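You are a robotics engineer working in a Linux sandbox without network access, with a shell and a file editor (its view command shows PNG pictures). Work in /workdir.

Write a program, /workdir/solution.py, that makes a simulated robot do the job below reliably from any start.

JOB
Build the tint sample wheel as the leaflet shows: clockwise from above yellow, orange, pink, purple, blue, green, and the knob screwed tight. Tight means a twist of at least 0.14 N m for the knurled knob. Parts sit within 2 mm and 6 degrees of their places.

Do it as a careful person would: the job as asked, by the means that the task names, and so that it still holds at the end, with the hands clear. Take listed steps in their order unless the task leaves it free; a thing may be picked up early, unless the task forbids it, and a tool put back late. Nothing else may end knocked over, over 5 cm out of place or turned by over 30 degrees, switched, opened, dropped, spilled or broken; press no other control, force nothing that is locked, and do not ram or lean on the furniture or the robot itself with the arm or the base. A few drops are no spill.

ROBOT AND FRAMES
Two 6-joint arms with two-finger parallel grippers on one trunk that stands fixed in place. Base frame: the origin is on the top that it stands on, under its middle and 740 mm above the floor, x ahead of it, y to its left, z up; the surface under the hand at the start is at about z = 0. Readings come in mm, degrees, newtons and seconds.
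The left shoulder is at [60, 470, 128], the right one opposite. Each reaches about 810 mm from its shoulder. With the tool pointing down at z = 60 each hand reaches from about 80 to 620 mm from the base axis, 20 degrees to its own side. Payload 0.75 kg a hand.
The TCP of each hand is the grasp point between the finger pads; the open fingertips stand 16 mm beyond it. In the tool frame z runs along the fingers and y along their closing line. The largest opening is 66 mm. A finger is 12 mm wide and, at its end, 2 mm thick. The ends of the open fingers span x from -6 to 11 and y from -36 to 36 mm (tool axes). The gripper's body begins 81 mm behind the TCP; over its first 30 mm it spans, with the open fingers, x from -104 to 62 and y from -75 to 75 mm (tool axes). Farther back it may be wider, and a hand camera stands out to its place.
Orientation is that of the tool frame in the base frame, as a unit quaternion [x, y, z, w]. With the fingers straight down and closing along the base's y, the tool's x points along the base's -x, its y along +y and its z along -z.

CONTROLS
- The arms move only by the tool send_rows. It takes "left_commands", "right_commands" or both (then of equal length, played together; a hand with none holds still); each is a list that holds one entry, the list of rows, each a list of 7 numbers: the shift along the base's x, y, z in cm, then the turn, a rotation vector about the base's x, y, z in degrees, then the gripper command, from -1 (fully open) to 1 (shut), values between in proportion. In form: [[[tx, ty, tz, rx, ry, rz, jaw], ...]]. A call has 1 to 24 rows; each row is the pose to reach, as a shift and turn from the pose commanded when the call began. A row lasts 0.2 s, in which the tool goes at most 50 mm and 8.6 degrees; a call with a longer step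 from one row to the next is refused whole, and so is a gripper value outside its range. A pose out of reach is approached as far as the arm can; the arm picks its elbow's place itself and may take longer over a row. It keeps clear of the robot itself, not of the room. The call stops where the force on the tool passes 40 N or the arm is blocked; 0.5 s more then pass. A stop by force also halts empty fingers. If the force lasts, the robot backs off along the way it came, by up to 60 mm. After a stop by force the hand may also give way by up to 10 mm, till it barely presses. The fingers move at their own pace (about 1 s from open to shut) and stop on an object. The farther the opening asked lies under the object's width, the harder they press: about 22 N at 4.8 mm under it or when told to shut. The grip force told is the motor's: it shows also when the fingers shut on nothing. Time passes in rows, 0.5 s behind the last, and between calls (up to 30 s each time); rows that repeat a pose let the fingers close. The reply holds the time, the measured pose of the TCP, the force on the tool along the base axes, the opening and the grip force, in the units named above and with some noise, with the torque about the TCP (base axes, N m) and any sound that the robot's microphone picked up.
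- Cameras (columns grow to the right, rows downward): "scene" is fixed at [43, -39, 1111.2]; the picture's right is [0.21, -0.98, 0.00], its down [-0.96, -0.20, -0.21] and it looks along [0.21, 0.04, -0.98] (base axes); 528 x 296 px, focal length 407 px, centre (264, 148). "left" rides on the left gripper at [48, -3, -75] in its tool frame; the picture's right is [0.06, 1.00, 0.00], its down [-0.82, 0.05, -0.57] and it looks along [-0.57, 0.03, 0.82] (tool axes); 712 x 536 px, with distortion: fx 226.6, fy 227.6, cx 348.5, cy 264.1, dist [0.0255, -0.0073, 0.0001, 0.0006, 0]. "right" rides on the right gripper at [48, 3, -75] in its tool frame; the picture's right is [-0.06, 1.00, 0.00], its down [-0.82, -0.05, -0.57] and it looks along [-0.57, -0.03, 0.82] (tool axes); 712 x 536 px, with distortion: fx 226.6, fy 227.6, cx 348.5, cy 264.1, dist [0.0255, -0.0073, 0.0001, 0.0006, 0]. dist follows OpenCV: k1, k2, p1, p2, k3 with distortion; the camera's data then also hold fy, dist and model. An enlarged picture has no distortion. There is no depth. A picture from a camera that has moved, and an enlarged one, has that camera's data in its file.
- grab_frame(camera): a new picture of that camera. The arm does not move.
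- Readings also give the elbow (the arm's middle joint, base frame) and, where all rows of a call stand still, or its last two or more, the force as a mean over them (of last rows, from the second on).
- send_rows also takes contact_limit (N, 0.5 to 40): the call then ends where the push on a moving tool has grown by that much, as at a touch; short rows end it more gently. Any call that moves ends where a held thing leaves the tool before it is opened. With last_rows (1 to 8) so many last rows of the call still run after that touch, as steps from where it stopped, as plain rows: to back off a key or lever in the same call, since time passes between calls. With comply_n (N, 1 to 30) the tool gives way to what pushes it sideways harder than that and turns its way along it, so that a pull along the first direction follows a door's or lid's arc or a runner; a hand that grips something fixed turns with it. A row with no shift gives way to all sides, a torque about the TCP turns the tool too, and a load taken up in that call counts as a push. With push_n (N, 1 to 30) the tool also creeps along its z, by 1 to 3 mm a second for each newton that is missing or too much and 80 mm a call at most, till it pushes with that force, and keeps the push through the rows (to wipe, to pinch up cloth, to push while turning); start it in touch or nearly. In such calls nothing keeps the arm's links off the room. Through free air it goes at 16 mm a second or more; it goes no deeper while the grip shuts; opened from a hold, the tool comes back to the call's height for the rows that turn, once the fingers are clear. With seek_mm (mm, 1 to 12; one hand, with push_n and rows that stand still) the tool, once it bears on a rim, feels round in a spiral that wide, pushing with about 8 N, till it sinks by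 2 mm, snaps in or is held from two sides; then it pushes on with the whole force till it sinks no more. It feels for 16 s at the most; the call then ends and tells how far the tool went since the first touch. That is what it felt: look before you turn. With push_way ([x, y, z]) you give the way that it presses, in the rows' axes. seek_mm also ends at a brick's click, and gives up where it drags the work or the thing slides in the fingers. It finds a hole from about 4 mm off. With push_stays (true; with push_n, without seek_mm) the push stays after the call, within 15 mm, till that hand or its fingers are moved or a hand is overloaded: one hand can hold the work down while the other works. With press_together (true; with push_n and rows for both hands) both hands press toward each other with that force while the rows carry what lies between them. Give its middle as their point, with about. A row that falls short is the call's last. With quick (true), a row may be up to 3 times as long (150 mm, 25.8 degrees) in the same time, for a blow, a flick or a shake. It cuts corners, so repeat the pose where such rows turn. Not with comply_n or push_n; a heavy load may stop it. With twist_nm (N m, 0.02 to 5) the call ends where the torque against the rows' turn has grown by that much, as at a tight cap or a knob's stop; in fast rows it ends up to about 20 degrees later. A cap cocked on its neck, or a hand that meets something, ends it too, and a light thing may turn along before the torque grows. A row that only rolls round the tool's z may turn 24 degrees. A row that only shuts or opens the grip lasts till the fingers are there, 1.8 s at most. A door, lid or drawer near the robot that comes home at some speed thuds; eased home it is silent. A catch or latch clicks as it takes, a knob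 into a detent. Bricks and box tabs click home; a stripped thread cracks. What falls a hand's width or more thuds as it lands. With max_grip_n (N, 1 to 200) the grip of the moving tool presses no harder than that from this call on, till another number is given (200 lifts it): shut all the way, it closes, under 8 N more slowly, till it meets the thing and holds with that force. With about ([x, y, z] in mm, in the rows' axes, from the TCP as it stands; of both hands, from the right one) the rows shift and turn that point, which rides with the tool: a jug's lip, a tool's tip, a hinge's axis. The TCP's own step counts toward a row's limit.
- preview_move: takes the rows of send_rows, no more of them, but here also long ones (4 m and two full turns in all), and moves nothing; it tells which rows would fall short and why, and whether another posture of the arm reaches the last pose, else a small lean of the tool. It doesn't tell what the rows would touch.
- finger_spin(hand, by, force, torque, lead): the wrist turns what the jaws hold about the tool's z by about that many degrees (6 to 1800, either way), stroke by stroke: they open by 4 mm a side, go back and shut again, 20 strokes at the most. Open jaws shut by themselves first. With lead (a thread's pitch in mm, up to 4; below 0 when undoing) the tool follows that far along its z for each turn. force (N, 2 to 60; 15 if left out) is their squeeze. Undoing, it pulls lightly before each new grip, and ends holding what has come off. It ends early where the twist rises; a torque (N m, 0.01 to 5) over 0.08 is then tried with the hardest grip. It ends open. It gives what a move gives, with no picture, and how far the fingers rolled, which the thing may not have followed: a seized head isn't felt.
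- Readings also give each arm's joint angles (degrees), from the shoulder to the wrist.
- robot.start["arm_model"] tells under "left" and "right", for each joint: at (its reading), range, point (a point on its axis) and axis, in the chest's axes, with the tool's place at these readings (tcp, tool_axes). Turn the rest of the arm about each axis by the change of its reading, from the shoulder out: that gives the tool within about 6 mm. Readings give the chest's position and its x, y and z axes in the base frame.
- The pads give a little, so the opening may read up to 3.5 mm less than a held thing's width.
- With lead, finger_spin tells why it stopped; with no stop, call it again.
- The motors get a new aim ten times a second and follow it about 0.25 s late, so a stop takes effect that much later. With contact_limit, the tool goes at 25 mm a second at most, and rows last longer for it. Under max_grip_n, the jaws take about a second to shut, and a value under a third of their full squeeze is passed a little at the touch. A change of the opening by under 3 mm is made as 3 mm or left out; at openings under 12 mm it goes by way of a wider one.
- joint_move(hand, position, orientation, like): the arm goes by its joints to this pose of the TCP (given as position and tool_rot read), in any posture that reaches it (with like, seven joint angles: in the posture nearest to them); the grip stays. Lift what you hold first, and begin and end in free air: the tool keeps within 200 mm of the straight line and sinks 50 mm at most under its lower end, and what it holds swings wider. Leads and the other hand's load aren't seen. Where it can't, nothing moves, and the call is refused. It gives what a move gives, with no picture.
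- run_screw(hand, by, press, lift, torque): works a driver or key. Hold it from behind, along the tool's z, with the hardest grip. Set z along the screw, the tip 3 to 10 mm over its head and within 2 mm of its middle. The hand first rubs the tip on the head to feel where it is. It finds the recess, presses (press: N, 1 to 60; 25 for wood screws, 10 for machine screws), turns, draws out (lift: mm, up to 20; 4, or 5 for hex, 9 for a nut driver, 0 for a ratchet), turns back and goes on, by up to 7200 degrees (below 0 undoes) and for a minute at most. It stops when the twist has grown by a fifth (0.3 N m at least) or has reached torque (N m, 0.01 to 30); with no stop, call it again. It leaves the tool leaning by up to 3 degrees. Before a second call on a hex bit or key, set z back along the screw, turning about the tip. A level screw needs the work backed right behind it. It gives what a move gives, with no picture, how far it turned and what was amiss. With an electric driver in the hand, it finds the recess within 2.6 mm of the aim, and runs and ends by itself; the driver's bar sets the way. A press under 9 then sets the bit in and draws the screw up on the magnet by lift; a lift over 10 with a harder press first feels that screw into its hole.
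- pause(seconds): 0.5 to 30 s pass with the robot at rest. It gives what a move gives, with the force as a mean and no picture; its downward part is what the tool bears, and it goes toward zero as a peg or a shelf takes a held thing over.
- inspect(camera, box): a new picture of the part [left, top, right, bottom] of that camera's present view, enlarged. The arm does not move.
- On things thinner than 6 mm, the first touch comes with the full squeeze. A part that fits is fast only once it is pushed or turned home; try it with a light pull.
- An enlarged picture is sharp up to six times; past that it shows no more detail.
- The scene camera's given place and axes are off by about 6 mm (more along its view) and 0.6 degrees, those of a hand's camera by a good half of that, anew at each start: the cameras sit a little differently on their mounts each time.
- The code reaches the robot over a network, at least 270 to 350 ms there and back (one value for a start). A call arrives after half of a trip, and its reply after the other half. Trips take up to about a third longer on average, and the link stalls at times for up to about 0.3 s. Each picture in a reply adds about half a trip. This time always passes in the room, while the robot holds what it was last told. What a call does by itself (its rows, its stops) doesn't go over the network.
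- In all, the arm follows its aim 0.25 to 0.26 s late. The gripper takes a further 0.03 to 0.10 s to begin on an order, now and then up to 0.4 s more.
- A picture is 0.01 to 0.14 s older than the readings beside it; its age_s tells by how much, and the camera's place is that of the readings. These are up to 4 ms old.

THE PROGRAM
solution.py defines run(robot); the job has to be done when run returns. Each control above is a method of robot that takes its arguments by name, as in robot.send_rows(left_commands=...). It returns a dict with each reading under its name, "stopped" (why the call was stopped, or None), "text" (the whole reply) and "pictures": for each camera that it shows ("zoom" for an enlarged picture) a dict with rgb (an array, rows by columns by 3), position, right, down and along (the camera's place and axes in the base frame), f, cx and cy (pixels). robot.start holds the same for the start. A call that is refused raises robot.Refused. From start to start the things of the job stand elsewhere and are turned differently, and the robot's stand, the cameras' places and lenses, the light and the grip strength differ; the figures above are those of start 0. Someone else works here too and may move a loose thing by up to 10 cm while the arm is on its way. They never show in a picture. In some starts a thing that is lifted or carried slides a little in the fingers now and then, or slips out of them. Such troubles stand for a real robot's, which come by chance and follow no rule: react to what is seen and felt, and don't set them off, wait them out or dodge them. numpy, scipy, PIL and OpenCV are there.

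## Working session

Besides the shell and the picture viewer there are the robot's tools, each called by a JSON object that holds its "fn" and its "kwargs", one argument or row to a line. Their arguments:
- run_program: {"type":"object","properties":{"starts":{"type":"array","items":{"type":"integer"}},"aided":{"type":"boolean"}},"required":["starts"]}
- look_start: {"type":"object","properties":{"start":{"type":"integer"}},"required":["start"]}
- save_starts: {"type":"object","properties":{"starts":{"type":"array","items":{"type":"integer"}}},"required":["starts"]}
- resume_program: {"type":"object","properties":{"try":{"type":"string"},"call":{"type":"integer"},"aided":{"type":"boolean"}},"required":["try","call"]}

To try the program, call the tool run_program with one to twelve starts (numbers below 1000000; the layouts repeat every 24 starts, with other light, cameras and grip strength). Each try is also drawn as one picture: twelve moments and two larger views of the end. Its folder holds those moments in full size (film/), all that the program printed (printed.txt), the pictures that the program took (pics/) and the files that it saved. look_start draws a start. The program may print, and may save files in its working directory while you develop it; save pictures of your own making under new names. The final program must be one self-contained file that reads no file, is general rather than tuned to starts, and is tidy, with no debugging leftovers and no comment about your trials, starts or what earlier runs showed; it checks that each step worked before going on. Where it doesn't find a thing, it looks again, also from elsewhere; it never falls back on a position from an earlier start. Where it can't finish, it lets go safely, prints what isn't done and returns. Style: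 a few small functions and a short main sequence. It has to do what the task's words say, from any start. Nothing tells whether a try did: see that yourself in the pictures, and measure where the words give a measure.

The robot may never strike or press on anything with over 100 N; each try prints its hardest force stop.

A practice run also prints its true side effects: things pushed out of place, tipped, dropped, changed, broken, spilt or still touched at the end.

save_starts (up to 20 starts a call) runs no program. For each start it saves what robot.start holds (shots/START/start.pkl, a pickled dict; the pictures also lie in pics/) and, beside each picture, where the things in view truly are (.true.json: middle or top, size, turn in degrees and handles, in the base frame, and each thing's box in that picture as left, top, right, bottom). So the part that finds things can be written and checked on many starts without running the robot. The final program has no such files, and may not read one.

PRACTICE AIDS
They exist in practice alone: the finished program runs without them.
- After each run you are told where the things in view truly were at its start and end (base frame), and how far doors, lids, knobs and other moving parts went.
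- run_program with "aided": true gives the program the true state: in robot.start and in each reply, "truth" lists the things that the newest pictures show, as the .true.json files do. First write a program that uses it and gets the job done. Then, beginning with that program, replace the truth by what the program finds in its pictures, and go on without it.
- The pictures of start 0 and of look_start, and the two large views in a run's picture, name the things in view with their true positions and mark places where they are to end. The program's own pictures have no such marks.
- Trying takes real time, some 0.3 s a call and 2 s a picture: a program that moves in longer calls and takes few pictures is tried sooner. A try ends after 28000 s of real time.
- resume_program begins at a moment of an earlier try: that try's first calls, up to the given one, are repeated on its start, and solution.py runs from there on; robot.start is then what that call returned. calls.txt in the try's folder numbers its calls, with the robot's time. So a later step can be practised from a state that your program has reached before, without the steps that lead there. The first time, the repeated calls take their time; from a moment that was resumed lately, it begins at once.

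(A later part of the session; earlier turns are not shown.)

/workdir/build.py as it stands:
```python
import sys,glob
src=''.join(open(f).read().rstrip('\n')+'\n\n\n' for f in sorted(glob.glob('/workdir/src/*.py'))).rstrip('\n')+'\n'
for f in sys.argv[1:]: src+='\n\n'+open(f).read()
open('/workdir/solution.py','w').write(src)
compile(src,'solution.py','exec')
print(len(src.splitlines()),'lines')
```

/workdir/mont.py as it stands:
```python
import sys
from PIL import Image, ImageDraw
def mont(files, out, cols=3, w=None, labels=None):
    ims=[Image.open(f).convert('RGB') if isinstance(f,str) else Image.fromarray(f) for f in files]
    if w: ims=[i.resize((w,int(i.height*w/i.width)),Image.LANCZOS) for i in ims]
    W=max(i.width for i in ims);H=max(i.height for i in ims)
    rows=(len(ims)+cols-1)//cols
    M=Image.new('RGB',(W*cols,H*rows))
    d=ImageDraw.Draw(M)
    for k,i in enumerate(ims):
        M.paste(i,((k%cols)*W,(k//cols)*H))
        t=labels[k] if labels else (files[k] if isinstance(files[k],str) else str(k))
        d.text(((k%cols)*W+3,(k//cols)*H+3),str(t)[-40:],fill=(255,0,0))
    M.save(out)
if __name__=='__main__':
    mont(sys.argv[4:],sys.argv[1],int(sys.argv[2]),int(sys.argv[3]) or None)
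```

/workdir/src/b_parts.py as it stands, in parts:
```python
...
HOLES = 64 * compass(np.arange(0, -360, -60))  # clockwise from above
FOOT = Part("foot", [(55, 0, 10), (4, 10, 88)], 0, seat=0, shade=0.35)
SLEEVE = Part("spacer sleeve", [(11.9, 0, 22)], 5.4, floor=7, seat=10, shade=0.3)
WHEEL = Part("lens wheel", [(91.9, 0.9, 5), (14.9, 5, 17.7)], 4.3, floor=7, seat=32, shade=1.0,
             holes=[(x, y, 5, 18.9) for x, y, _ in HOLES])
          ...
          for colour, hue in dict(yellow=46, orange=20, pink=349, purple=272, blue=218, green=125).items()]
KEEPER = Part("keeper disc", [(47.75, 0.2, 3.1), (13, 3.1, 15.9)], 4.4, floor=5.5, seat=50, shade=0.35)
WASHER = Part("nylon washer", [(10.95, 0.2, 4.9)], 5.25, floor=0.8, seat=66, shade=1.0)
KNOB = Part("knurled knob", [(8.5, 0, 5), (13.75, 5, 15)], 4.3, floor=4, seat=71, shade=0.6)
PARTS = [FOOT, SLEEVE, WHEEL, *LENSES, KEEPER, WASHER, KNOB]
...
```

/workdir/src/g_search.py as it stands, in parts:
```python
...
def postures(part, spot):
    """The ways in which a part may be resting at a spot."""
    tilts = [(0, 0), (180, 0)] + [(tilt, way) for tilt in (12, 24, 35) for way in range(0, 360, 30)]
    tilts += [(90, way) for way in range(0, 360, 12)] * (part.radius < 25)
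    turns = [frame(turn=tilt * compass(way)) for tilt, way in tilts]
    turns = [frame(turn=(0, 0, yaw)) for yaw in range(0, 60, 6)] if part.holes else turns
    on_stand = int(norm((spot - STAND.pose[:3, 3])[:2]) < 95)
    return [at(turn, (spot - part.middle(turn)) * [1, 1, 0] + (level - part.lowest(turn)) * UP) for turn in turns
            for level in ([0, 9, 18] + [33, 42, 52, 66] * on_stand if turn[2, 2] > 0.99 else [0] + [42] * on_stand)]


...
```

```bash
cd /workdir && sed -n 9,130p runs/015_start0/log.txt | cut -c1-200; ls runs/015_start0/*.jpg | head -30
```

```text
[43] > mount left spacer sleeve
[43] > is_seated left spacer sleeve
[43] < is_seated False
[43] > find left spacer sleeve
[55]    locate spacer sleeve sup 0.96 n 89 <[215.76 134.45  22.33] z[-0.   -0.01 -1.  ]> 
[55] > pick left spacer sleeve view
[55] > plan_grasp left spacer sleeve view 41.80
[55] < plan_grasp <[215.69 135.69  25.1 ] z[ 0.01 -0.34 -0.94]>
[56]    open_to 41.80 -> 41.9
[60]    locate spacer sleeve sup 0.89 n 85 <[215.74 134.11  21.53] z[-0.   -0.01 -1.  ]> d [-0.02 -0.34 -0.8  -0.17 -0.02  0.  ]
[61]        [-2.36  2.04  9.45] F [-3.1  4.9 -0.1]
[62]        [ 0.69 -2.31 10.04] F [ 0.3 -2.7  1.6]
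[63]        [0.73 0.42 8.07] F [-0.3 -2.4  1.5]
[64]        [-0.13 -0.31  5.11] F [ 0.9 -0.4  2.4]
[65]        [-0.14 -0.28  2.21] F [ 0.2 -2.2  2.5]
[66]        [-0.74  1.11 -0.8 ] F [ 0.1 -0.6  2.5]
[66]    lower -> -0.80 tilt [ 0.5  -0.24 -1.17] joints [ 62.   7. 127.  15.  30. -40.]
[67]    open_to 0.00 -> 22.7
[68] > insert left spacer sleeve
[69] > measure_load left spacer sleeve
[70]    locate spacer sleeve sup 0.96 n 75 <[359.06 -46.42 110.87] z[ 0.   -0.02  1.  ]> d [-0.55 -0.09  2.49  0.52  0.35  0.01]
[71]    locate STAND sup 0.91 n 166 <[359.92 -43.44  -0.06] z[-0.  0.  1.]> d [-0.12 -0.12 -0.06 -0.1  -0.03 -0.  ]
[72]        [ 1.14 -1.62  9.13] F [  6.4 -11.7   1. ]
[73]        [-0.52  0.56  7.83] F [ 3.7 -8.3  0. ]
[74]        [0.29 0.17 6.63] F [  6.2 -10.8   0.9]
[75]        [0.46 0.02 4.14] F [ 5.3 -8.5  1. ]
[76]        [ 1.04 -0.03  2.34] F [ 5.1 -9.8 -0.2]
[77]        [0.64 0.3  0.24] F [  6.  -10.1   1.1]
[77]    lower -> 0.24 tilt [0.52 0.35 0.25] joints [60. 37. 60. -1. 63. -5.]
[77] < insert <[358.72 -40.96  34.13] z[ 0.15 -0.32 -0.94]>
[78] > release left spacer sleeve
[79]    open_to 33.80 -> 33.8
[80] > is_seated left spacer sleeve
[82]    locate STAND sup 0.71 n 196 <[359.87 -43.49  -0.2 ] z[-0.  0.  1.]> d [-0.05 -0.05 -0.13 -0.02 -0.02  0.  ]
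[83]    locate spacer sleeve sup 0.92 n 73 <[359.94 -42.89  15.18] z[-0.01  0.01  1.  ]> d [ 0.08  0.58  5.38 -0.38 -0.28  0.  ]
[83] < is_seated False
[83] > find left spacer sleeve
[85]    locate spacer sleeve sup 0.91 n 72 <[360.51 -42.69  14.69] z[-0.    0.01  1.  ]> 
[85] > pick left spacer sleeve view
[85] > plan_grasp left spacer sleeve view 41.80
[85] < plan_grasp <[360.68 -41.29  39.46] z[-0.04 -0.34 -0.94]>
[86]    open_to 41.80 -> 41.8
[88]    locate spacer sleeve sup 0.91 n 74 <[360.66 -42.92  13.88] z[0.   0.01 1.  ]> d [ 0.14 -0.23 -0.8  -0.13  0.17 -0.  ]
[89]        [-1.9   2.53 12.94] F [ 1.6 -1.2  3.3]
[90]        [-1.43  1.73  7.43] F [-4.1  6.1  1.4]
[91]        [-0.09 -0.75  5.93] F [-3.6  5.2  1.3]
[92]        [ 0.42 -1.17  3.42] F [ 3.7 -3.3  1.4]
[93]        [-1.04  1.95 -0.83] F [-0.6  2.6  1.1]
[93]    lower -> -0.83 tilt [ 0.25 -0.14 -0.28] joints [ 57.  44.  61.  12.  60. -44.]
[94]    open_to 0.00 -> 22.7
[95] > insert left spacer sleeve
[96] > measure_load left spacer sleeve
[97]    locate spacer sleeve sup 0.96 n 77 <[360.86 -45.61 110.9 ] z[-0.01 -0.03  1.  ]> d [-1.07 -0.33  1.91  0.44  0.46  0.01]
[98]    locate STAND sup 0.86 n 167 <[359.86 -42.88   0.13] z[-0.  0.  1.]> d [-0.01  0.61  0.32  0.02 -0.01  0.  ]
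[99]        [-2.46  0.04 12.49] F [  6.6 -12.1   1. ]
[100]        [-0.36 -0.07 11.45] F [ 3.5 -7.   0. ]
[101]        [ 1.11 -0.33 11.94] F [ 2.6 -5.3  0.7]
[102]        [0.44 0.76 9.33] F [ 5.3 -9.9  0.7]
[103]        [ 0.19 -0.28  6.69] F [ 5.9 -9.9  1.4]
[104]        [0.03 0.03 3.89] F [ 3.9 -8.3  0. ]
[105]        [ 0.2 -0.1  1.7] F [ 3.8 -8.6  1.1]
[106]        [ 0.13  0.09 -0.09] F [ 4.4 -9.   0.8]
[106]    lower -> -0.09 tilt [-0.52 -0.59 -0.03] joints [61. 36. 62. -4. 61.  4.]
[106] < insert <[357.45 -39.35  34.82] z[ 0.18 -0.3  -0.94]>
[107] > release left spacer sleeve
[108]    open_to 33.80 -> 33.8
[109] > is_seated left spacer sleeve
[111]    locate STAND sup 0.70 n 195 <[359.74 -43.19  -0.04] z[-0.  0.  1.]> d [-0.12 -0.31 -0.17 -0.    0.01 -0.  ]
[112]    locate spacer sleeve sup 0.95 n 75 <[359.19 -42.93  15.37] z[-0.01  0.01  1.  ]> d [-0.55  0.25  5.4  -0.36 -0.32  0.  ]
[112] < is_seated False
[112] > find left spacer sleeve
[114]    locate spacer sleeve sup 0.91 n 72 <[359.49 -43.53  14.1 ] z[-0.01  0.    1.  ]> 
[114] > pick left spacer sleeve view
[114] > plan_grasp left spacer sleeve view 41.80
[114] < plan_grasp <[358.7  -42.36  38.87] z[ 0.19 -0.28 -0.94]>
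[115]    open_to 41.80 -> 41.8
[118]    locate spacer sleeve sup 0.99 n 80 <[359.67 -42.99  13.55] z[-0.01  0.    1.  ]> d [ 0.18  0.54 -0.54  0.08  0.23  0.  ]
[119]        [ 0.34  1.02 15.58] F [ 1.4 -1.4  2.6]
[120]        [-0.54  0.32 11.91] F [ 0.8 -1.1  2.1]
[121]        [-1.62  0.52  6.34] F [ 2.1 -4.5  1.8]
[122]        [0.03 0.44 5.4 ] F [ 1.5 -2.8  0.7]
[123]        [ 0.14 -0.49  4.01] F [ 1.4 -3.9  0.8]
[124]        [-0.06 -0.08  0.22] F [-0.2 -0.2  1.5]
[124]    lower -> 0.22 tilt [-0.48 -0.43 -0.06] joints [62. 41. 67. -5. 51.  8.]
[125]    open_to 0.00 -> 22.7
[126] > insert left spacer sleeve
[127] > measure_load left spacer sleeve
[128]    locate spacer sleeve sup 0.93 n 74 <[359.26 -46.07 116.96] z[0.   0.02 1.  ]> d [ 0.01  0.35  2.38 -0.2  -0.06  0.  ]
[129]    locate STAND sup 0.90 n 148 <[358.93 -42.15   0.03] z[-0.  0.  1.]> d [-0.81  1.05  0.07  0.01 -0.02  0.  ]
[130]        [ 2.04  0.85 17.77] F [ 1.6 -1.7  2.8]
[131]        [-1.27  0.17 14.39] F [ 3.1 -3.7  2.3]
[132]        [-0.24  0.99 13.83] F [0.8 0.3 0.4]
[133]        [ 0.58 -0.01 10.22] F [ 3.6 -4.3  1.8]
[134]        [-1.26 -0.26  5.89] F [ 3.  -5.5  1.8]
[135]        [0.44 0.59 4.63] F [ 2.1 -5.7  1.8]
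[136]        [0.53 0.06 3.32] F [ 2.9 -4.3  1.5]
[137]        [-0.2   0.04 -0.15] F [ 4.2 -4.6  1.4]
[137]    lower -> -0.15 tilt [-0.4  -0.    0.04] joints [60. 36. 61. -0. 61. -6.]
[137] < insert <[357.98 -40.71  35.21] z[ 0.14 -0.33 -0.93]>
[138] > release left spacer sleeve
[139]    open_to 33.80 -> 33.8
[140] > is_seated left spacer sleeve
[142]    locate STAND sup 0.75 n 233 <[358.7  -42.15   0.27] z[0. 0. 1.]> d [-0.23 -0.    0.24 -0.03  0.1  -0.  ]
[143]    locate spacer sleeve sup 0.90 n 71 <[358.69 -41.78  15.48] z[-0.    0.01  1.  ]> d [-0.01  0.34  5.21 -0.43 -0.08  0.  ]
[143] < is_seated False
[143] > find left spacer sleeve
[146]    locate spacer sleeve sup 0.91 n 74 <[358.79 -42.28  13.67] z[-0.01  0.    1.  ]> 
[146] > pick left spacer sleeve view
[146] > plan_grasp left spacer sleeve view 41.80
[146] < plan_grasp <[357.83 -41.24  38.44] z[ 0.23 -0.25 -0.94]>
[147]    open_to 41.80 -> 41.8
[151]    locate spacer sleeve sup 0.95 n 77 <[358.74 -42.07  13.5 ] z[-0.01 -0.    1.  ]> d [-0.05  0.21 -0.17  0.06  0.15  0.  ]
[152]        [-0.93  1.65 10.37] F [-2.1  4.1  1. ]
[153]        [-1.16 -0.3  10.58] F [0.7 1.  2.6]
[154]        [-0.93 -1.55  8.1 ] F [ 1.4 -2.9  2.3]
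[155]        [0.38 1.34 5.89] F [-1.1  2.9  0.5]
[156]        [ 0.11 -0.13  5.92] F [ 0.8 -1.   2.4]
[157]        [-0.47  0.4   0.64] F [ 2.7 -4.5  1.4]
[157]    lower -> 0.64 tilt [ 0.47 -0.59 -0.16] joints [ 63.  41.  66. -10.  54.  20.]
[158]    open_to 0.00 -> 22.7
[159] > insert left spacer sleeve
[160] > measure_load left spacer sleeve
runs/015_start0/v055_find.jpg
runs/015_start0/v060_pick.jpg
runs/015_start0/v070_measure_load.jpg
runs/015_start0/v071_insert.jpg
runs/015_start0/v082_is_seated.jpg
runs/015_start0/v083_is_seated.jpg
runs/015_start0/v085_find.jpg
runs/015_start0/v088_pick.jpg
runs/015_start0/v097_measure_load.jpg
runs/015_start0/v098_insert.jpg
runs/015_start0/v111_is_seated.jpg
runs/015_start0/v112_is_seated.jpg
runs/015_start0/v114_find.jpg
runs/015_start0/v118_pick.jpg
runs/015_start0/v128_measure_load.jpg
runs/015_start0/v129_insert.jpg
runs/015_start0/v142_is_seated.jpg
runs/015_start0/v143_is_seated.jpg
runs/015_start0/v146_find.jpg
runs/015_start0/v151_pick.jpg
runs/015_start0/v161_measure_load.jpg
runs/015_start0/v162_insert.jpg
runs/015_start0/v173_is_seated.jpg
runs/015_start0/v174_is_seated.jpg
runs/015_start0/v176_find.jpg
runs/015_start0/v180_pick.jpg
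runs/015_start0/v190_measure_load.jpg
runs/015_start0/v191_insert.jpg
runs/015_start0/v205_is_seated.jpg
runs/015_start0/v206_is_seated.jpg
```

```bash
cd /workdir && python3 mont.py pics/m.png 3 640 runs/015_start0/v0{55_find,60_pick,70_measure_load,71_insert,82_is_seated,83_is_seated}.jpg; grep -E "locate STAND" runs/015_start0/log.txt | cut -c1-150; python3 - <<'E'
import json,glob
f=glob.glob('/workdir/start0/pics/*.json');print(f)
E
```

```text
[71]    locate STAND sup 0.91 n 166 <[359.92 -43.44  -0.06] z[-0.  0.  1.]> d [-0.12 -0.12 -0.06 -0.1  -0.03 -0.  ]
[82]    locate STAND sup 0.71 n 196 <[359.87 -43.49  -0.2 ] z[-0.  0.  1.]> d [-0.05 -0.05 -0.13 -0.02 -0.02  0.  ]
[98]    locate STAND sup 0.86 n 167 <[359.86 -42.88   0.13] z[-0.  0.  1.]> d [-0.01  0.61  0.32  0.02 -0.01  0.  ]
[111]    locate STAND sup 0.70 n 195 <[359.74 -43.19  -0.04] z[-0.  0.  1.]> d [-0.12 -0.31 -0.17 -0.    0.01 -0.  ]
[129]    locate STAND sup 0.90 n 148 <[358.93 -42.15   0.03] z[-0.  0.  1.]> d [-0.81  1.05  0.07  0.01 -0.02  0.  ]
[142]    locate STAND sup 0.75 n 233 <[358.7  -42.15   0.27] z[0. 0. 1.]> d [-0.23 -0.    0.24 -0.03  0.1  -0.  ]
[162]    locate STAND sup 0.89 n 161 <[358.2  -42.04   0.2 ] z[-0.  0.  1.]> d [-0.5   0.1  -0.07 -0.04 -0.08  0.  ]
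[173]    locate STAND sup 0.71 n 195 <[358.1  -41.93   0.11] z[-0.  0.  1.]> d [-0.1   0.11 -0.1   0.1   0.01  0.  ]
[191]    locate STAND sup 0.85 n 125 <[357.31 -40.17   0.09] z[-0. -0.  1.]> d [-0.79  1.76 -0.01  0.06  0.01  0.  ]
[205]    locate STAND sup 0.67 n 183 <[357.02 -40.26   0.4 ] z[ 0.01 -0.01  1.  ]> d [-0.29 -0.09  0.3   0.82  0.6   0.  ]
[224]    locate STAND sup 0.87 n 136 <[357.11 -40.02   0.13] z[-0. -0.  1.]> d [ 0.09  0.24 -0.27 -0.8  -0.58 -0.  ]
[238]    locate STAND sup 0.64 n 174 <[356.5  -39.92   0.54] z[ 0.01 -0.01  1.  ]> d [-0.61  0.1   0.42  0.76  0.57  0.  ]
[257]    locate STAND sup 0.81 n 140 <[356.   -38.93   0.48] z[ 0.01 -0.01  1.  ]> d [-0.51  0.99 -0.06  0.06 -0.08 -0.  ]
[272]    locate STAND sup 0.71 n 221 <[355.94 -38.66   0.76] z[-0.   -0.02  1.  ]> d [-0.05  0.28  0.28  0.22 -0.54 -0.01]
[291]    locate STAND sup 0.91 n 160 <[355.12 -38.01  -0.02] z[-0.  0.  1.]> d [-0.82  0.65 -0.78 -1.14 -0.   -0.  ]
['/workdir/start0/pics/000_left.json', '/workdir/start0/pics/000_scene.json', '/workdir/start0/pics/000_right.json']
```

View /workdir/pics/m.png

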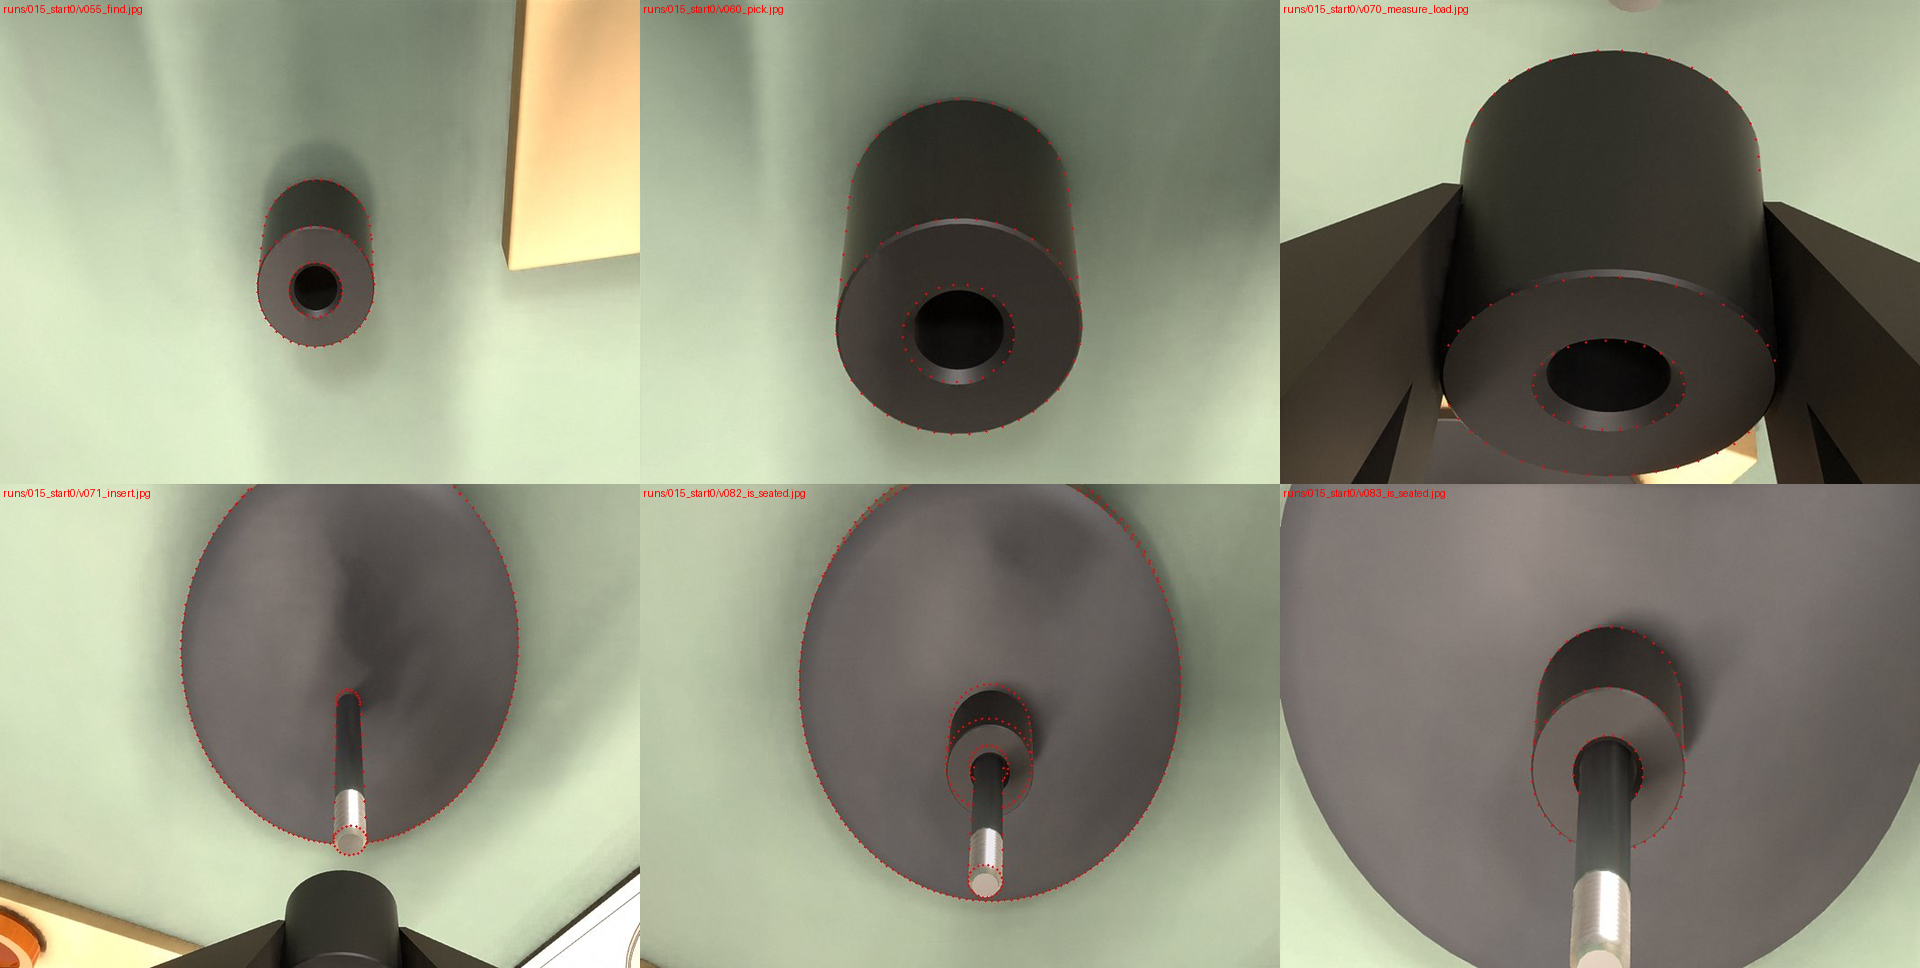

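```bash
cd /workdir && sed -i 's/(4, 10, 88)/(4, 14, 88)/; s/seat=10,/seat=14,/; s/seat=32,/seat=36,/g; s/seat=50,/seat=54,/; s/seat=66,/seat=70,/; s/seat=71,/seat=75,/' src/b_parts.py && sed -i 's/\[33, 42, 52, 66\]/[36, 44, 54, 70]/; s/\[42\] \* on_stand/[44] * on_stand/' src/g_search.py && tail -16 src/b_parts.py && python3 build.py dev/log.py
```

```text
        return np.linspace(starts, ends, 12)[1:-1].reshape(-1, 3), np.tile(ends - starts, (10, 1))


POST_TOP = 90
HOLES = 64 * compass(np.arange(0, -360, -60))  # clockwise from above
FOOT = Part("foot", [(55, 0, 10), (4, 14, 88)], 0, seat=0, shade=0.35)
SLEEVE = Part("spacer sleeve", [(11.9, 0, 22)], 5.4, floor=7, seat=14, shade=0.3)
WHEEL = Part("lens wheel", [(91.9, 0.9, 5), (14.9, 5, 17.7)], 4.3, floor=7, seat=36, shade=1.0,
             holes=[(x, y, 5, 18.9) for x, y, _ in HOLES])
LENSES = [Part(colour + " lens", [(17.6, 0, 5), (21.25, 5, 17)], 15.3, floor=7.5, seat=36, hue=hue)
          for colour, hue in dict(yellow=46, orange=20, pink=349, purple=272, blue=218, green=125).items()]
KEEPER = Part("keeper disc", [(47.75, 0.2, 3.1), (13, 3.1, 15.9)], 4.4, floor=5.5, seat=54, shade=0.35)
WASHER = Part("nylon washer", [(10.95, 0.2, 4.9)], 5.25, floor=0.8, seat=70, shade=1.0)
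KNOB = Part("knurled knob", [(8.5, 0, 5), (13.75, 5, 15)], 4.3, floor=4, seat=75, shade=0.6)
PARTS = [FOOT, SLEEVE, WHEEL, *LENSES, KEEPER, WASHER, KNOB]
STAND = Stand()
1028 lines
```

{"fn": "run_program", "kwargs": {
  "starts": [0,1,2,3]
}}

```text
start 0: the program ran to its end; ended at 329 s after 161 calls; force stops 0; side effects: none; picture: runs/016_start0/film.png
truly, at the start (base frame, mm): spacer sleeve middle [212.0, 130.0, 11.0], turned -64.0 degrees; lens wheel middle [389.0, 275.0, 27.0], turned -87.0 degrees; yellow sample lens middle [319.0, -337.0, 21.0], turned 28.0 degrees; orange sample lens middle [247.0, -226.0, 21.0], turned -56.0 degrees; pink sample lens middle [339.0, -403.0, 21.0], turned -90.0 degrees; purple sample lens middle [215.0, -446.0, 11.0], turned 19.0 degrees; blue sample lens middle [339.0, -247.0, 21.0], turned -90.0 degrees; green sample lens middle [202.0, -327.0, 9.0], turned 89.0 degrees; keeper disc middle [429.0, -257.0, 20.0], turned -90.0 degrees; nylon washer middle [429.0, -350.0, 22.0], turned -90.0 degrees; knurled knob middle [460.0, -393.0, 20.0], turned -22.0 degrees; right tint wheel parts board middle [359.0, -325.0, 12.0], turned -90.0 degrees; left tint wheel parts board middle [372.0, 256.0, 12.0], turned -87.0 degrees
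truly, at the end (base frame, mm): lens wheel middle [359.0, -45.0, 45.0], turned -104.0 degrees; yellow sample lens middle [319.0, -337.0, 21.0], turned 28.0 degrees; orange sample lens middle [247.0, -226.0, 21.0], turned -56.0 degrees; pink sample lens middle [339.0, -403.0, 21.0], turned -90.0 degrees; blue sample lens middle [339.0, -247.0, 21.0], turned -90.0 degrees; green sample lens middle [202.0, -327.0, 9.0], turned 89.0 degrees; keeper disc middle [429.0, -257.0, 20.0], turned -90.0 degrees; nylon washer middle [429.0, -350.0, 22.0], turned -90.0 degrees; knurled knob middle [460.0, -393.0, 20.0], turned -22.0 degrees; wheel foot middle [359.0, -45.0, 45.0], turned -90.0 degrees; left tint wheel parts board middle [370.0, 256.0, 12.0], turned -87.0 degrees; tint wheel leaflet middle [617.0, -124.0, 133.0], turned -88.0 degrees; right tint wheel parts board middle [359.0, -325.0, 12.0], turned -90.0 degrees
yellow lens: a move was cut short (stopped in row 12 (right hand): the arm was blocked (upper arm on something outside); the commanded pose is now the measured one)
yellow lens: a move was cut short (stopped in row 14 (right hand): the arm was blocked (upper arm on something outside); the commanded pose is now the measured one)
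yellow lens: a move was cut short (stopped in row 17 (right hand): the arm was blocked (upper arm on something outside); the commanded pose is now the measured one)
yellow lens: a move was cut short (stopped in row 17 (right hand): the arm was blocked (upper arm on something outside); the commanded pose is now the measured one)
yellow lens: a move was cut short (stopped in row 17 (right hand): the arm was blocked (upper arm on something outside); the commanded pose is now the measured one)
yellow lens: a move was cut short (stopped in row 14 (right hand): the arm was blocked (upper arm on something outside); the commanded pose is now the measured one)
yellow lens: a move was cut short (stopped in row 1 (right hand): the arm was blocked (upper arm on something outside); the commanded pose is now the measured one)
yellow lens: a move was cut short (stopped in row 17 (right hand): the arm was blocked (upper arm on something outside); the commanded pose is now the measured one)
Stopped: the yellow lens could not be fitted. Not fitted: yellow lens, orange lens, pink lens, purple lens, blue lens, green lens, keeper disc, nylon washer, knurled knob.
calls 161 cpu 21

start 1: the program ran to its end; ended at 521 s after 238 calls; force stops 0; side effects: none; picture: runs/016_start1/film.png
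truly, at the start (base frame, mm): spacer sleeve middle [163.0, 205.0, 11.0], turned 86.0 degrees; lens wheel middle [365.0, 323.0, 21.0], turned -59.0 degrees; yellow sample lens middle [317.0, -347.0, 21.0], turned 63.0 degrees; orange sample lens middle [125.0, -313.0, 9.0], turned -149.0 degrees; pink sample lens middle [278.0, -459.0, 17.0], turned -16.0 degrees; purple sample lens middle [214.0, -374.0, 21.0], turned 132.0 degrees; blue sample lens middle [267.0, -227.0, 21.0], turned 11.0 degrees; green sample lens middle [170.0, -240.0, 15.0], turned 109.0 degrees; keeper disc middle [372.0, -194.0, 19.0], turned -180.0 degrees; nylon washer middle [379.0, -350.0, 22.0], turned -90.0 degrees; knurled knob middle [430.0, -431.0, 20.0], turned -138.0 degrees; right tint wheel parts board middle [309.0, -325.0, 12.0], turned -90.0 degrees; left tint wheel parts board middle [328.0, 210.0, 12.0], turned -95.0 degrees; wheel foot middle [309.0, -45.0, 45.0], turned -90.0 degrees
truly, at the end (base frame, mm): lens wheel middle [309.0, -45.0, 45.0], turned -92.0 degrees; yellow sample lens middle [373.0, -47.0, 44.0], turned 84.0 degrees; orange sample lens middle [125.0, -313.0, 9.0], turned -149.0 degrees; pink sample lens middle [278.0, -459.0, 17.0], turned -16.0 degrees; purple sample lens middle [214.0, -374.0, 21.0], turned 132.0 degrees; blue sample lens middle [267.0, -227.0, 21.0], turned 11.0 degrees; green sample lens middle [170.0, -240.0, 15.0], turned 109.0 degrees; keeper disc middle [372.0, -194.0, 19.0], turned -180.0 degrees; knurled knob middle [430.0, -431.0, 20.0], turned -138.0 degrees; wheel foot middle [309.0, -45.0, 45.0], turned -90.0 degrees; tint wheel leaflet middle [579.0, -45.0, 133.0], turned -90.0 degrees; right tint wheel parts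 board middle [309.0, -325.0, 12.0], turned -90.0 degrees; left tint wheel parts board middle [328.0, 210.0, 12.0], turned -95.0 degrees
yellow lens: a move was cut short (stopped in row 12 (right hand): the arm was blocked (upper arm on something outside); the commanded pose is now the measured one)
orange lens: a move was cut short (stopped in row 8 (right hand): the arm was blocked (upper arm on something outside); the commanded pose is now the measured one)
orange lens: a move was cut short (stopped in row 7 (right hand): the arm was blocked (upper arm on something outside); the commanded pose is now the measured one)
orange lens: a move was cut short (stopped in row 9 (right hand): the arm was blocked (upper arm on something outside); the commanded pose is now the measured one)
orange lens: a move was cut short (stopped in row 8 (right hand): the arm was blocked (upper arm on something outside); the commanded pose is now the measured one)
orange lens: a move was cut short (stopped in row 9 (right hand): the arm was blocked (upper arm on something outside); the commanded pose is now the measured one)
orange lens: a move was cut short (stopped in row 9 (right hand): the arm was blocked (upper arm on something outside); the commanded pose is now the measured one)
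orange lens: a move was cut short (stopped in row 9 (right hand): the arm was blocked (upper arm on something outside); the commanded pose is now the measured one)
orange lens: a move was cut short (stopped in row 4 (right hand): the arm was blocked (upper arm on something outside); the commanded pose is now the measured one)
Stopped: the orange lens could not be fitted. Not fitted: orange lens, pink lens, purple lens, blue lens, green lens, keeper disc, nylon washer, knurled knob.
calls 238 cpu 73

start 2: the program ran to its end; ended at 386 s after 191 calls; force stops 0; side effects: none; picture: runs/016_start2/film.png
truly, at the start (base frame, mm): spacer sleeve middle [167.0, 176.0, 12.0], turned -102.0 degrees; lens wheel middle [344.0, 216.0, 27.0], turned -98.0 degrees; yellow sample lens middle [289.0, -325.0, 21.0], turned -90.0 degrees; orange sample lens middle [217.0, -247.0, 21.0], turned -90.0 degrees; pink sample lens middle [326.0, -395.0, 21.0], turned -116.0 degrees; purple sample lens middle [201.0, -379.0, 21.0], turned 134.0 degrees; blue sample lens middle [289.0, -247.0, 21.0], turned -90.0 degrees; green sample lens middle [135.0, -304.0, 9.0], turned -68.0 degrees; keeper disc middle [379.0, -257.0, 20.0], turned -90.0 degrees; nylon washer middle [379.0, -350.0, 22.0], turned -90.0 degrees; knurled knob middle [395.0, -448.0, 20.0], turned 127.0 degrees; wheel foot middle [309.0, -45.0, 45.0], turned -90.0 degrees; right tint wheel parts board middle [309.0, -325.0, 12.0], turned -90.0 degrees; left tint wheel parts board middle [324.0, 201.0, 12.0], turned -98.0 degrees; tint wheel leaflet middle [579.0, -45.0, 133.0], turned -90.0 degrees
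truly, at the end (base frame, mm): spacer sleeve middle [309.0, -45.0, 25.0], turned 127.0 degrees; lens wheel middle [309.0, -45.0, 45.0], turned -104.0 degrees; yellow sample lens middle [289.0, -325.0, 21.0], turned -90.0 degrees; orange sample lens middle [217.0, -247.0, 21.0], turned -90.0 degrees; pink sample lens middle [326.0, -395.0, 21.0], turned -116.0 degrees; purple sample lens middle [201.0, -379.0, 21.0], turned 134.0 degrees; blue sample lens middle [289.0, -247.0, 21.0], turned -90.0 degrees; green sample lens middle [135.0, -304.0, 9.0], turned -68.0 degrees; keeper disc middle [379.0, -257.0, 20.0], turned -90.0 degrees; nylon washer middle [379.0, -350.0, 22.0], turned -90.0 degrees; knurled knob middle [395.0, -448.0, 20.0], turned 127.0 degrees; wheel foot middle [309.0, -45.0, 45.0], turned -90.0 degrees; tint wheel leaflet middle [579.0, -45.0, 133.0], turned -90.0 degrees; right tint wheel parts board middle [309.0, -325.0, 12.0], turned -90.0 degrees; left tint wheel parts board middle [323.0, 201.0, 12.0], turned -98.0 degrees
yellow lens: a move was cut short (stopped in row 12 (right hand): the arm was blocked (upper arm on something outside); the commanded pose is now the measured one)
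yellow lens: a move was cut short (stopped in row 17 (right hand): the arm was blocked (upper arm on something outside); the commanded pose is now the measured one)
yellow lens: a move was cut short (stopped in row 17 (right hand): the arm was blocked (upper arm on something outside); the commanded pose is now the measured one)
yellow lens: a move was cut short (stopped in row 14 (right hand): the arm was blocked (upper arm on something outside); the commanded pose is now the measured one)
yellow lens: a move was cut short (stopped in row 13 (right hand): the arm was blocked (upper arm on something outside); the commanded pose is now the measured one)
yellow lens: a move was cut short (stopped in row 17 (right hand): the arm was blocked (upper arm on something outside); the commanded pose is now the measured one)
yellow lens: a move was cut short (stopped in row 13 (right hand): the arm was blocked (upper arm on something outside); the commanded pose is now the measured one)
yellow lens: a move was cut short (stopped in row 17 (right hand): the arm was blocked (upper arm on something outside); the commanded pose is now the measured one)
Stopped: the yellow lens could not be fitted. Not fitted: yellow lens, orange lens, pink lens, purple lens, blue lens, green lens, keeper disc, nylon washer, knurled knob.
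calls 191 cpu 22

start 3: the program ran to its end; ended at 429 s after 208 calls; force stops 0; side effects: none; picture: runs/016_start3/film.png
truly, at the start (base frame, mm): spacer sleeve middle [125.0, 107.0, 11.0], turned 23.0 degrees; lens wheel middle [312.0, 198.0, 27.0], turned -103.0 degrees; yellow sample lens middle [280.0, -339.0, 21.0], turned -36.0 degrees; orange sample lens middle [201.0, -433.0, 21.0], turned 158.0 degrees; pink sample lens middle [289.0, -403.0, 21.0], turned -90.0 degrees; purple sample lens middle [187.0, -341.0, 21.0], turned -44.0 degrees; blue sample lens middle [266.0, -192.0, 17.0], turned 29.0 degrees; green sample lens middle [128.0, -264.0, 9.0], turned 139.0 degrees; keeper disc middle [401.0, -209.0, 20.0], turned -33.0 degrees; nylon washer middle [379.0, -350.0, 22.0], turned -90.0 degrees; knurled knob middle [383.0, -465.0, 14.0], turned -2.0 degrees; right tint wheel parts board middle [309.0, -325.0, 12.0], turned -90.0 degrees; left tint wheel parts board middle [290.0, 185.0, 12.0], turned -103.0 degrees; red tape gun middle [223.0, 829.0, 29.0], turned 10.0 degrees
truly, at the end (base frame, mm): lens wheel middle [309.0, -44.0, 45.0], turned -108.0 degrees; yellow sample lens middle [369.0, -65.0, 44.0], turned -55.0 degrees; orange sample lens middle [201.0, -433.0, 21.0], turned 158.0 degrees; pink sample lens middle [289.0, -403.0, 21.0], turned -90.0 degrees; purple sample lens middle [187.0, -341.0, 21.0], turned -44.0 degrees; blue sample lens middle [266.0, -192.0, 17.0], turned 29.0 degrees; green sample lens middle [128.0, -264.0, 9.0], turned 139.0 degrees; keeper disc middle [401.0, -209.0, 20.0], turned -33.0 degrees; nylon washer middle [379.0, -350.0, 22.0], turned -90.0 degrees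; knurled knob middle [383.0, -465.0, 14.0], turned -2.0 degrees; wheel foot middle [309.0, -45.0, 45.0], turned -90.0 degrees; tint wheel leaflet middle [581.0, -49.0, 133.0], turned -90.0 degrees; right tint wheel parts board middle [309.0, -325.0, 12.0], turned -90.0 degrees; left tint wheel parts board middle [289.0, 186.0, 12.0], turned -103.0 degrees; red tape gun middle [223.0, 829.0, 29.0], turned 10.0 degrees
orange lens: a move was cut short (stopped in row 5 (right hand): the arm was blocked (upper arm on something outside); the commanded pose is now the measured one)
orange lens: a move was cut short (stopped in row 6 (right hand): the arm was blocked (upper arm on something outside); the commanded pose is now the measured one)
orange lens: a move was cut short (stopped in row 6 (right hand): the arm was blocked (upper arm on something outside); the commanded pose is now the measured one)
orange lens: a move was cut short (stopped in row 7 (right hand): the arm was blocked; the commanded pose is now the measured one)
orange lens: a move was cut short (stopped in row 6 (right hand): the arm was blocked (upper arm on something outside); the commanded pose is now the measured one)
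orange lens: a move was cut short (stopped in row 6 (right hand): the arm was blocked; the commanded pose is now the measured one)
orange lens: a move was cut short (stopped in row 6 (right hand): the arm was blocked (upper arm on something outside); the commanded pose is now the measured one)
orange lens: a move was cut short (stopped in row 6 (right hand): the arm was blocked (upper arm on something outside); the commanded pose is now the measured one)
Stopped: the orange lens could not be fitted. Not fitted: orange lens, pink lens, purple lens, blue lens, green lens, keeper disc, nylon washer, knurled knob.
calls 208 cpu 55
```

```bash
cd /workdir; for s in 0 1 3; do grep -A12 STOPPED runs/016_start$s/log.txt | grep -E "STOPPED|position|joint|elbow" | cut -c1-260 | head -9; done; grep -B3 -A3 STOPPED runs/013_start2/log.txt | head
```

```text
[117] STOPPED send_rows stopped in row 12 (right hand): the arm was blocked (upper arm on something outside); the commanded pose is now the measured one t: 224.9
left_position: [290.7, 443.1, 252.0]
left_joint angles: [8.8, -24.1, 0.0, 109.3, -2.6, 94.5, 10.1]
left_elbow: [-7.0, 480.0, 426.0]
right_position: [190.3, -338.5, 287.6]
[123] STOPPED send_rows stopped in row 14 (right hand): the arm was blocked (upper arm on something outside); the commanded pose is now the measured one t: 241.0
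left_position: [290.4, 443.3, 251.7]
left_joint angles: [8.7, -24.2, 0.0, 109.4, -2.5, 94.4, 10.1]
left_elbow: [-8.0, 480.1, 426.0]
[117] STOPPED send_rows stopped in row 12 (right hand): the arm was blocked (upper arm on something outside); the commanded pose is now the measured one t: 228.1
left_position: [305.8, 434.4, 249.4]
left_joint angles: [6.1, -20.7, 0.0, 107.0, 2.7, 94.0, 3.5]
left_elbow: [9.8, 475.1, 429.8]
right_position: [192.4, -340.9, 290.9]
[159] STOPPED send_rows stopped in row 12 (right hand): the arm was blocked (upper arm on something outside); the commanded pose is now the measured one t: 314.5
left_position: [305.5, 434.7, 249.3]
left_joint angles: [5.9, -20.8, 0.0, 107.1, 2.8, 93.9, 3.4]
left_elbow: [9.0, 475.2, 429.9]
[161] STOPPED send_rows stopped in row 13 (right hand): the arm was blocked (upper arm on something outside); the commanded pose is now the measured one t: 309.4
left_position: [296.2, 452.9, 254.3]
left_joint angles: [5.1, -22.4, 0.0, 107.4, -1.0, 95.8, 8.9]
left_elbow: [1.0, 475.1, 428.0]
right_position: [212.7, -300.2, 162.4]
[162] STOPPED send_rows stopped in row 5 (right hand): the arm was blocked (upper arm on something outside); the commanded pose is now the measured one t: 311.2
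left_position: [296.2, 452.9, 254.3]
left_joint angles: [5.1, -22.4, 0.0, 107.4, -1.0, 95.8, 8.9]
left_elbow: [1.0, 475.1, 428.0]
```

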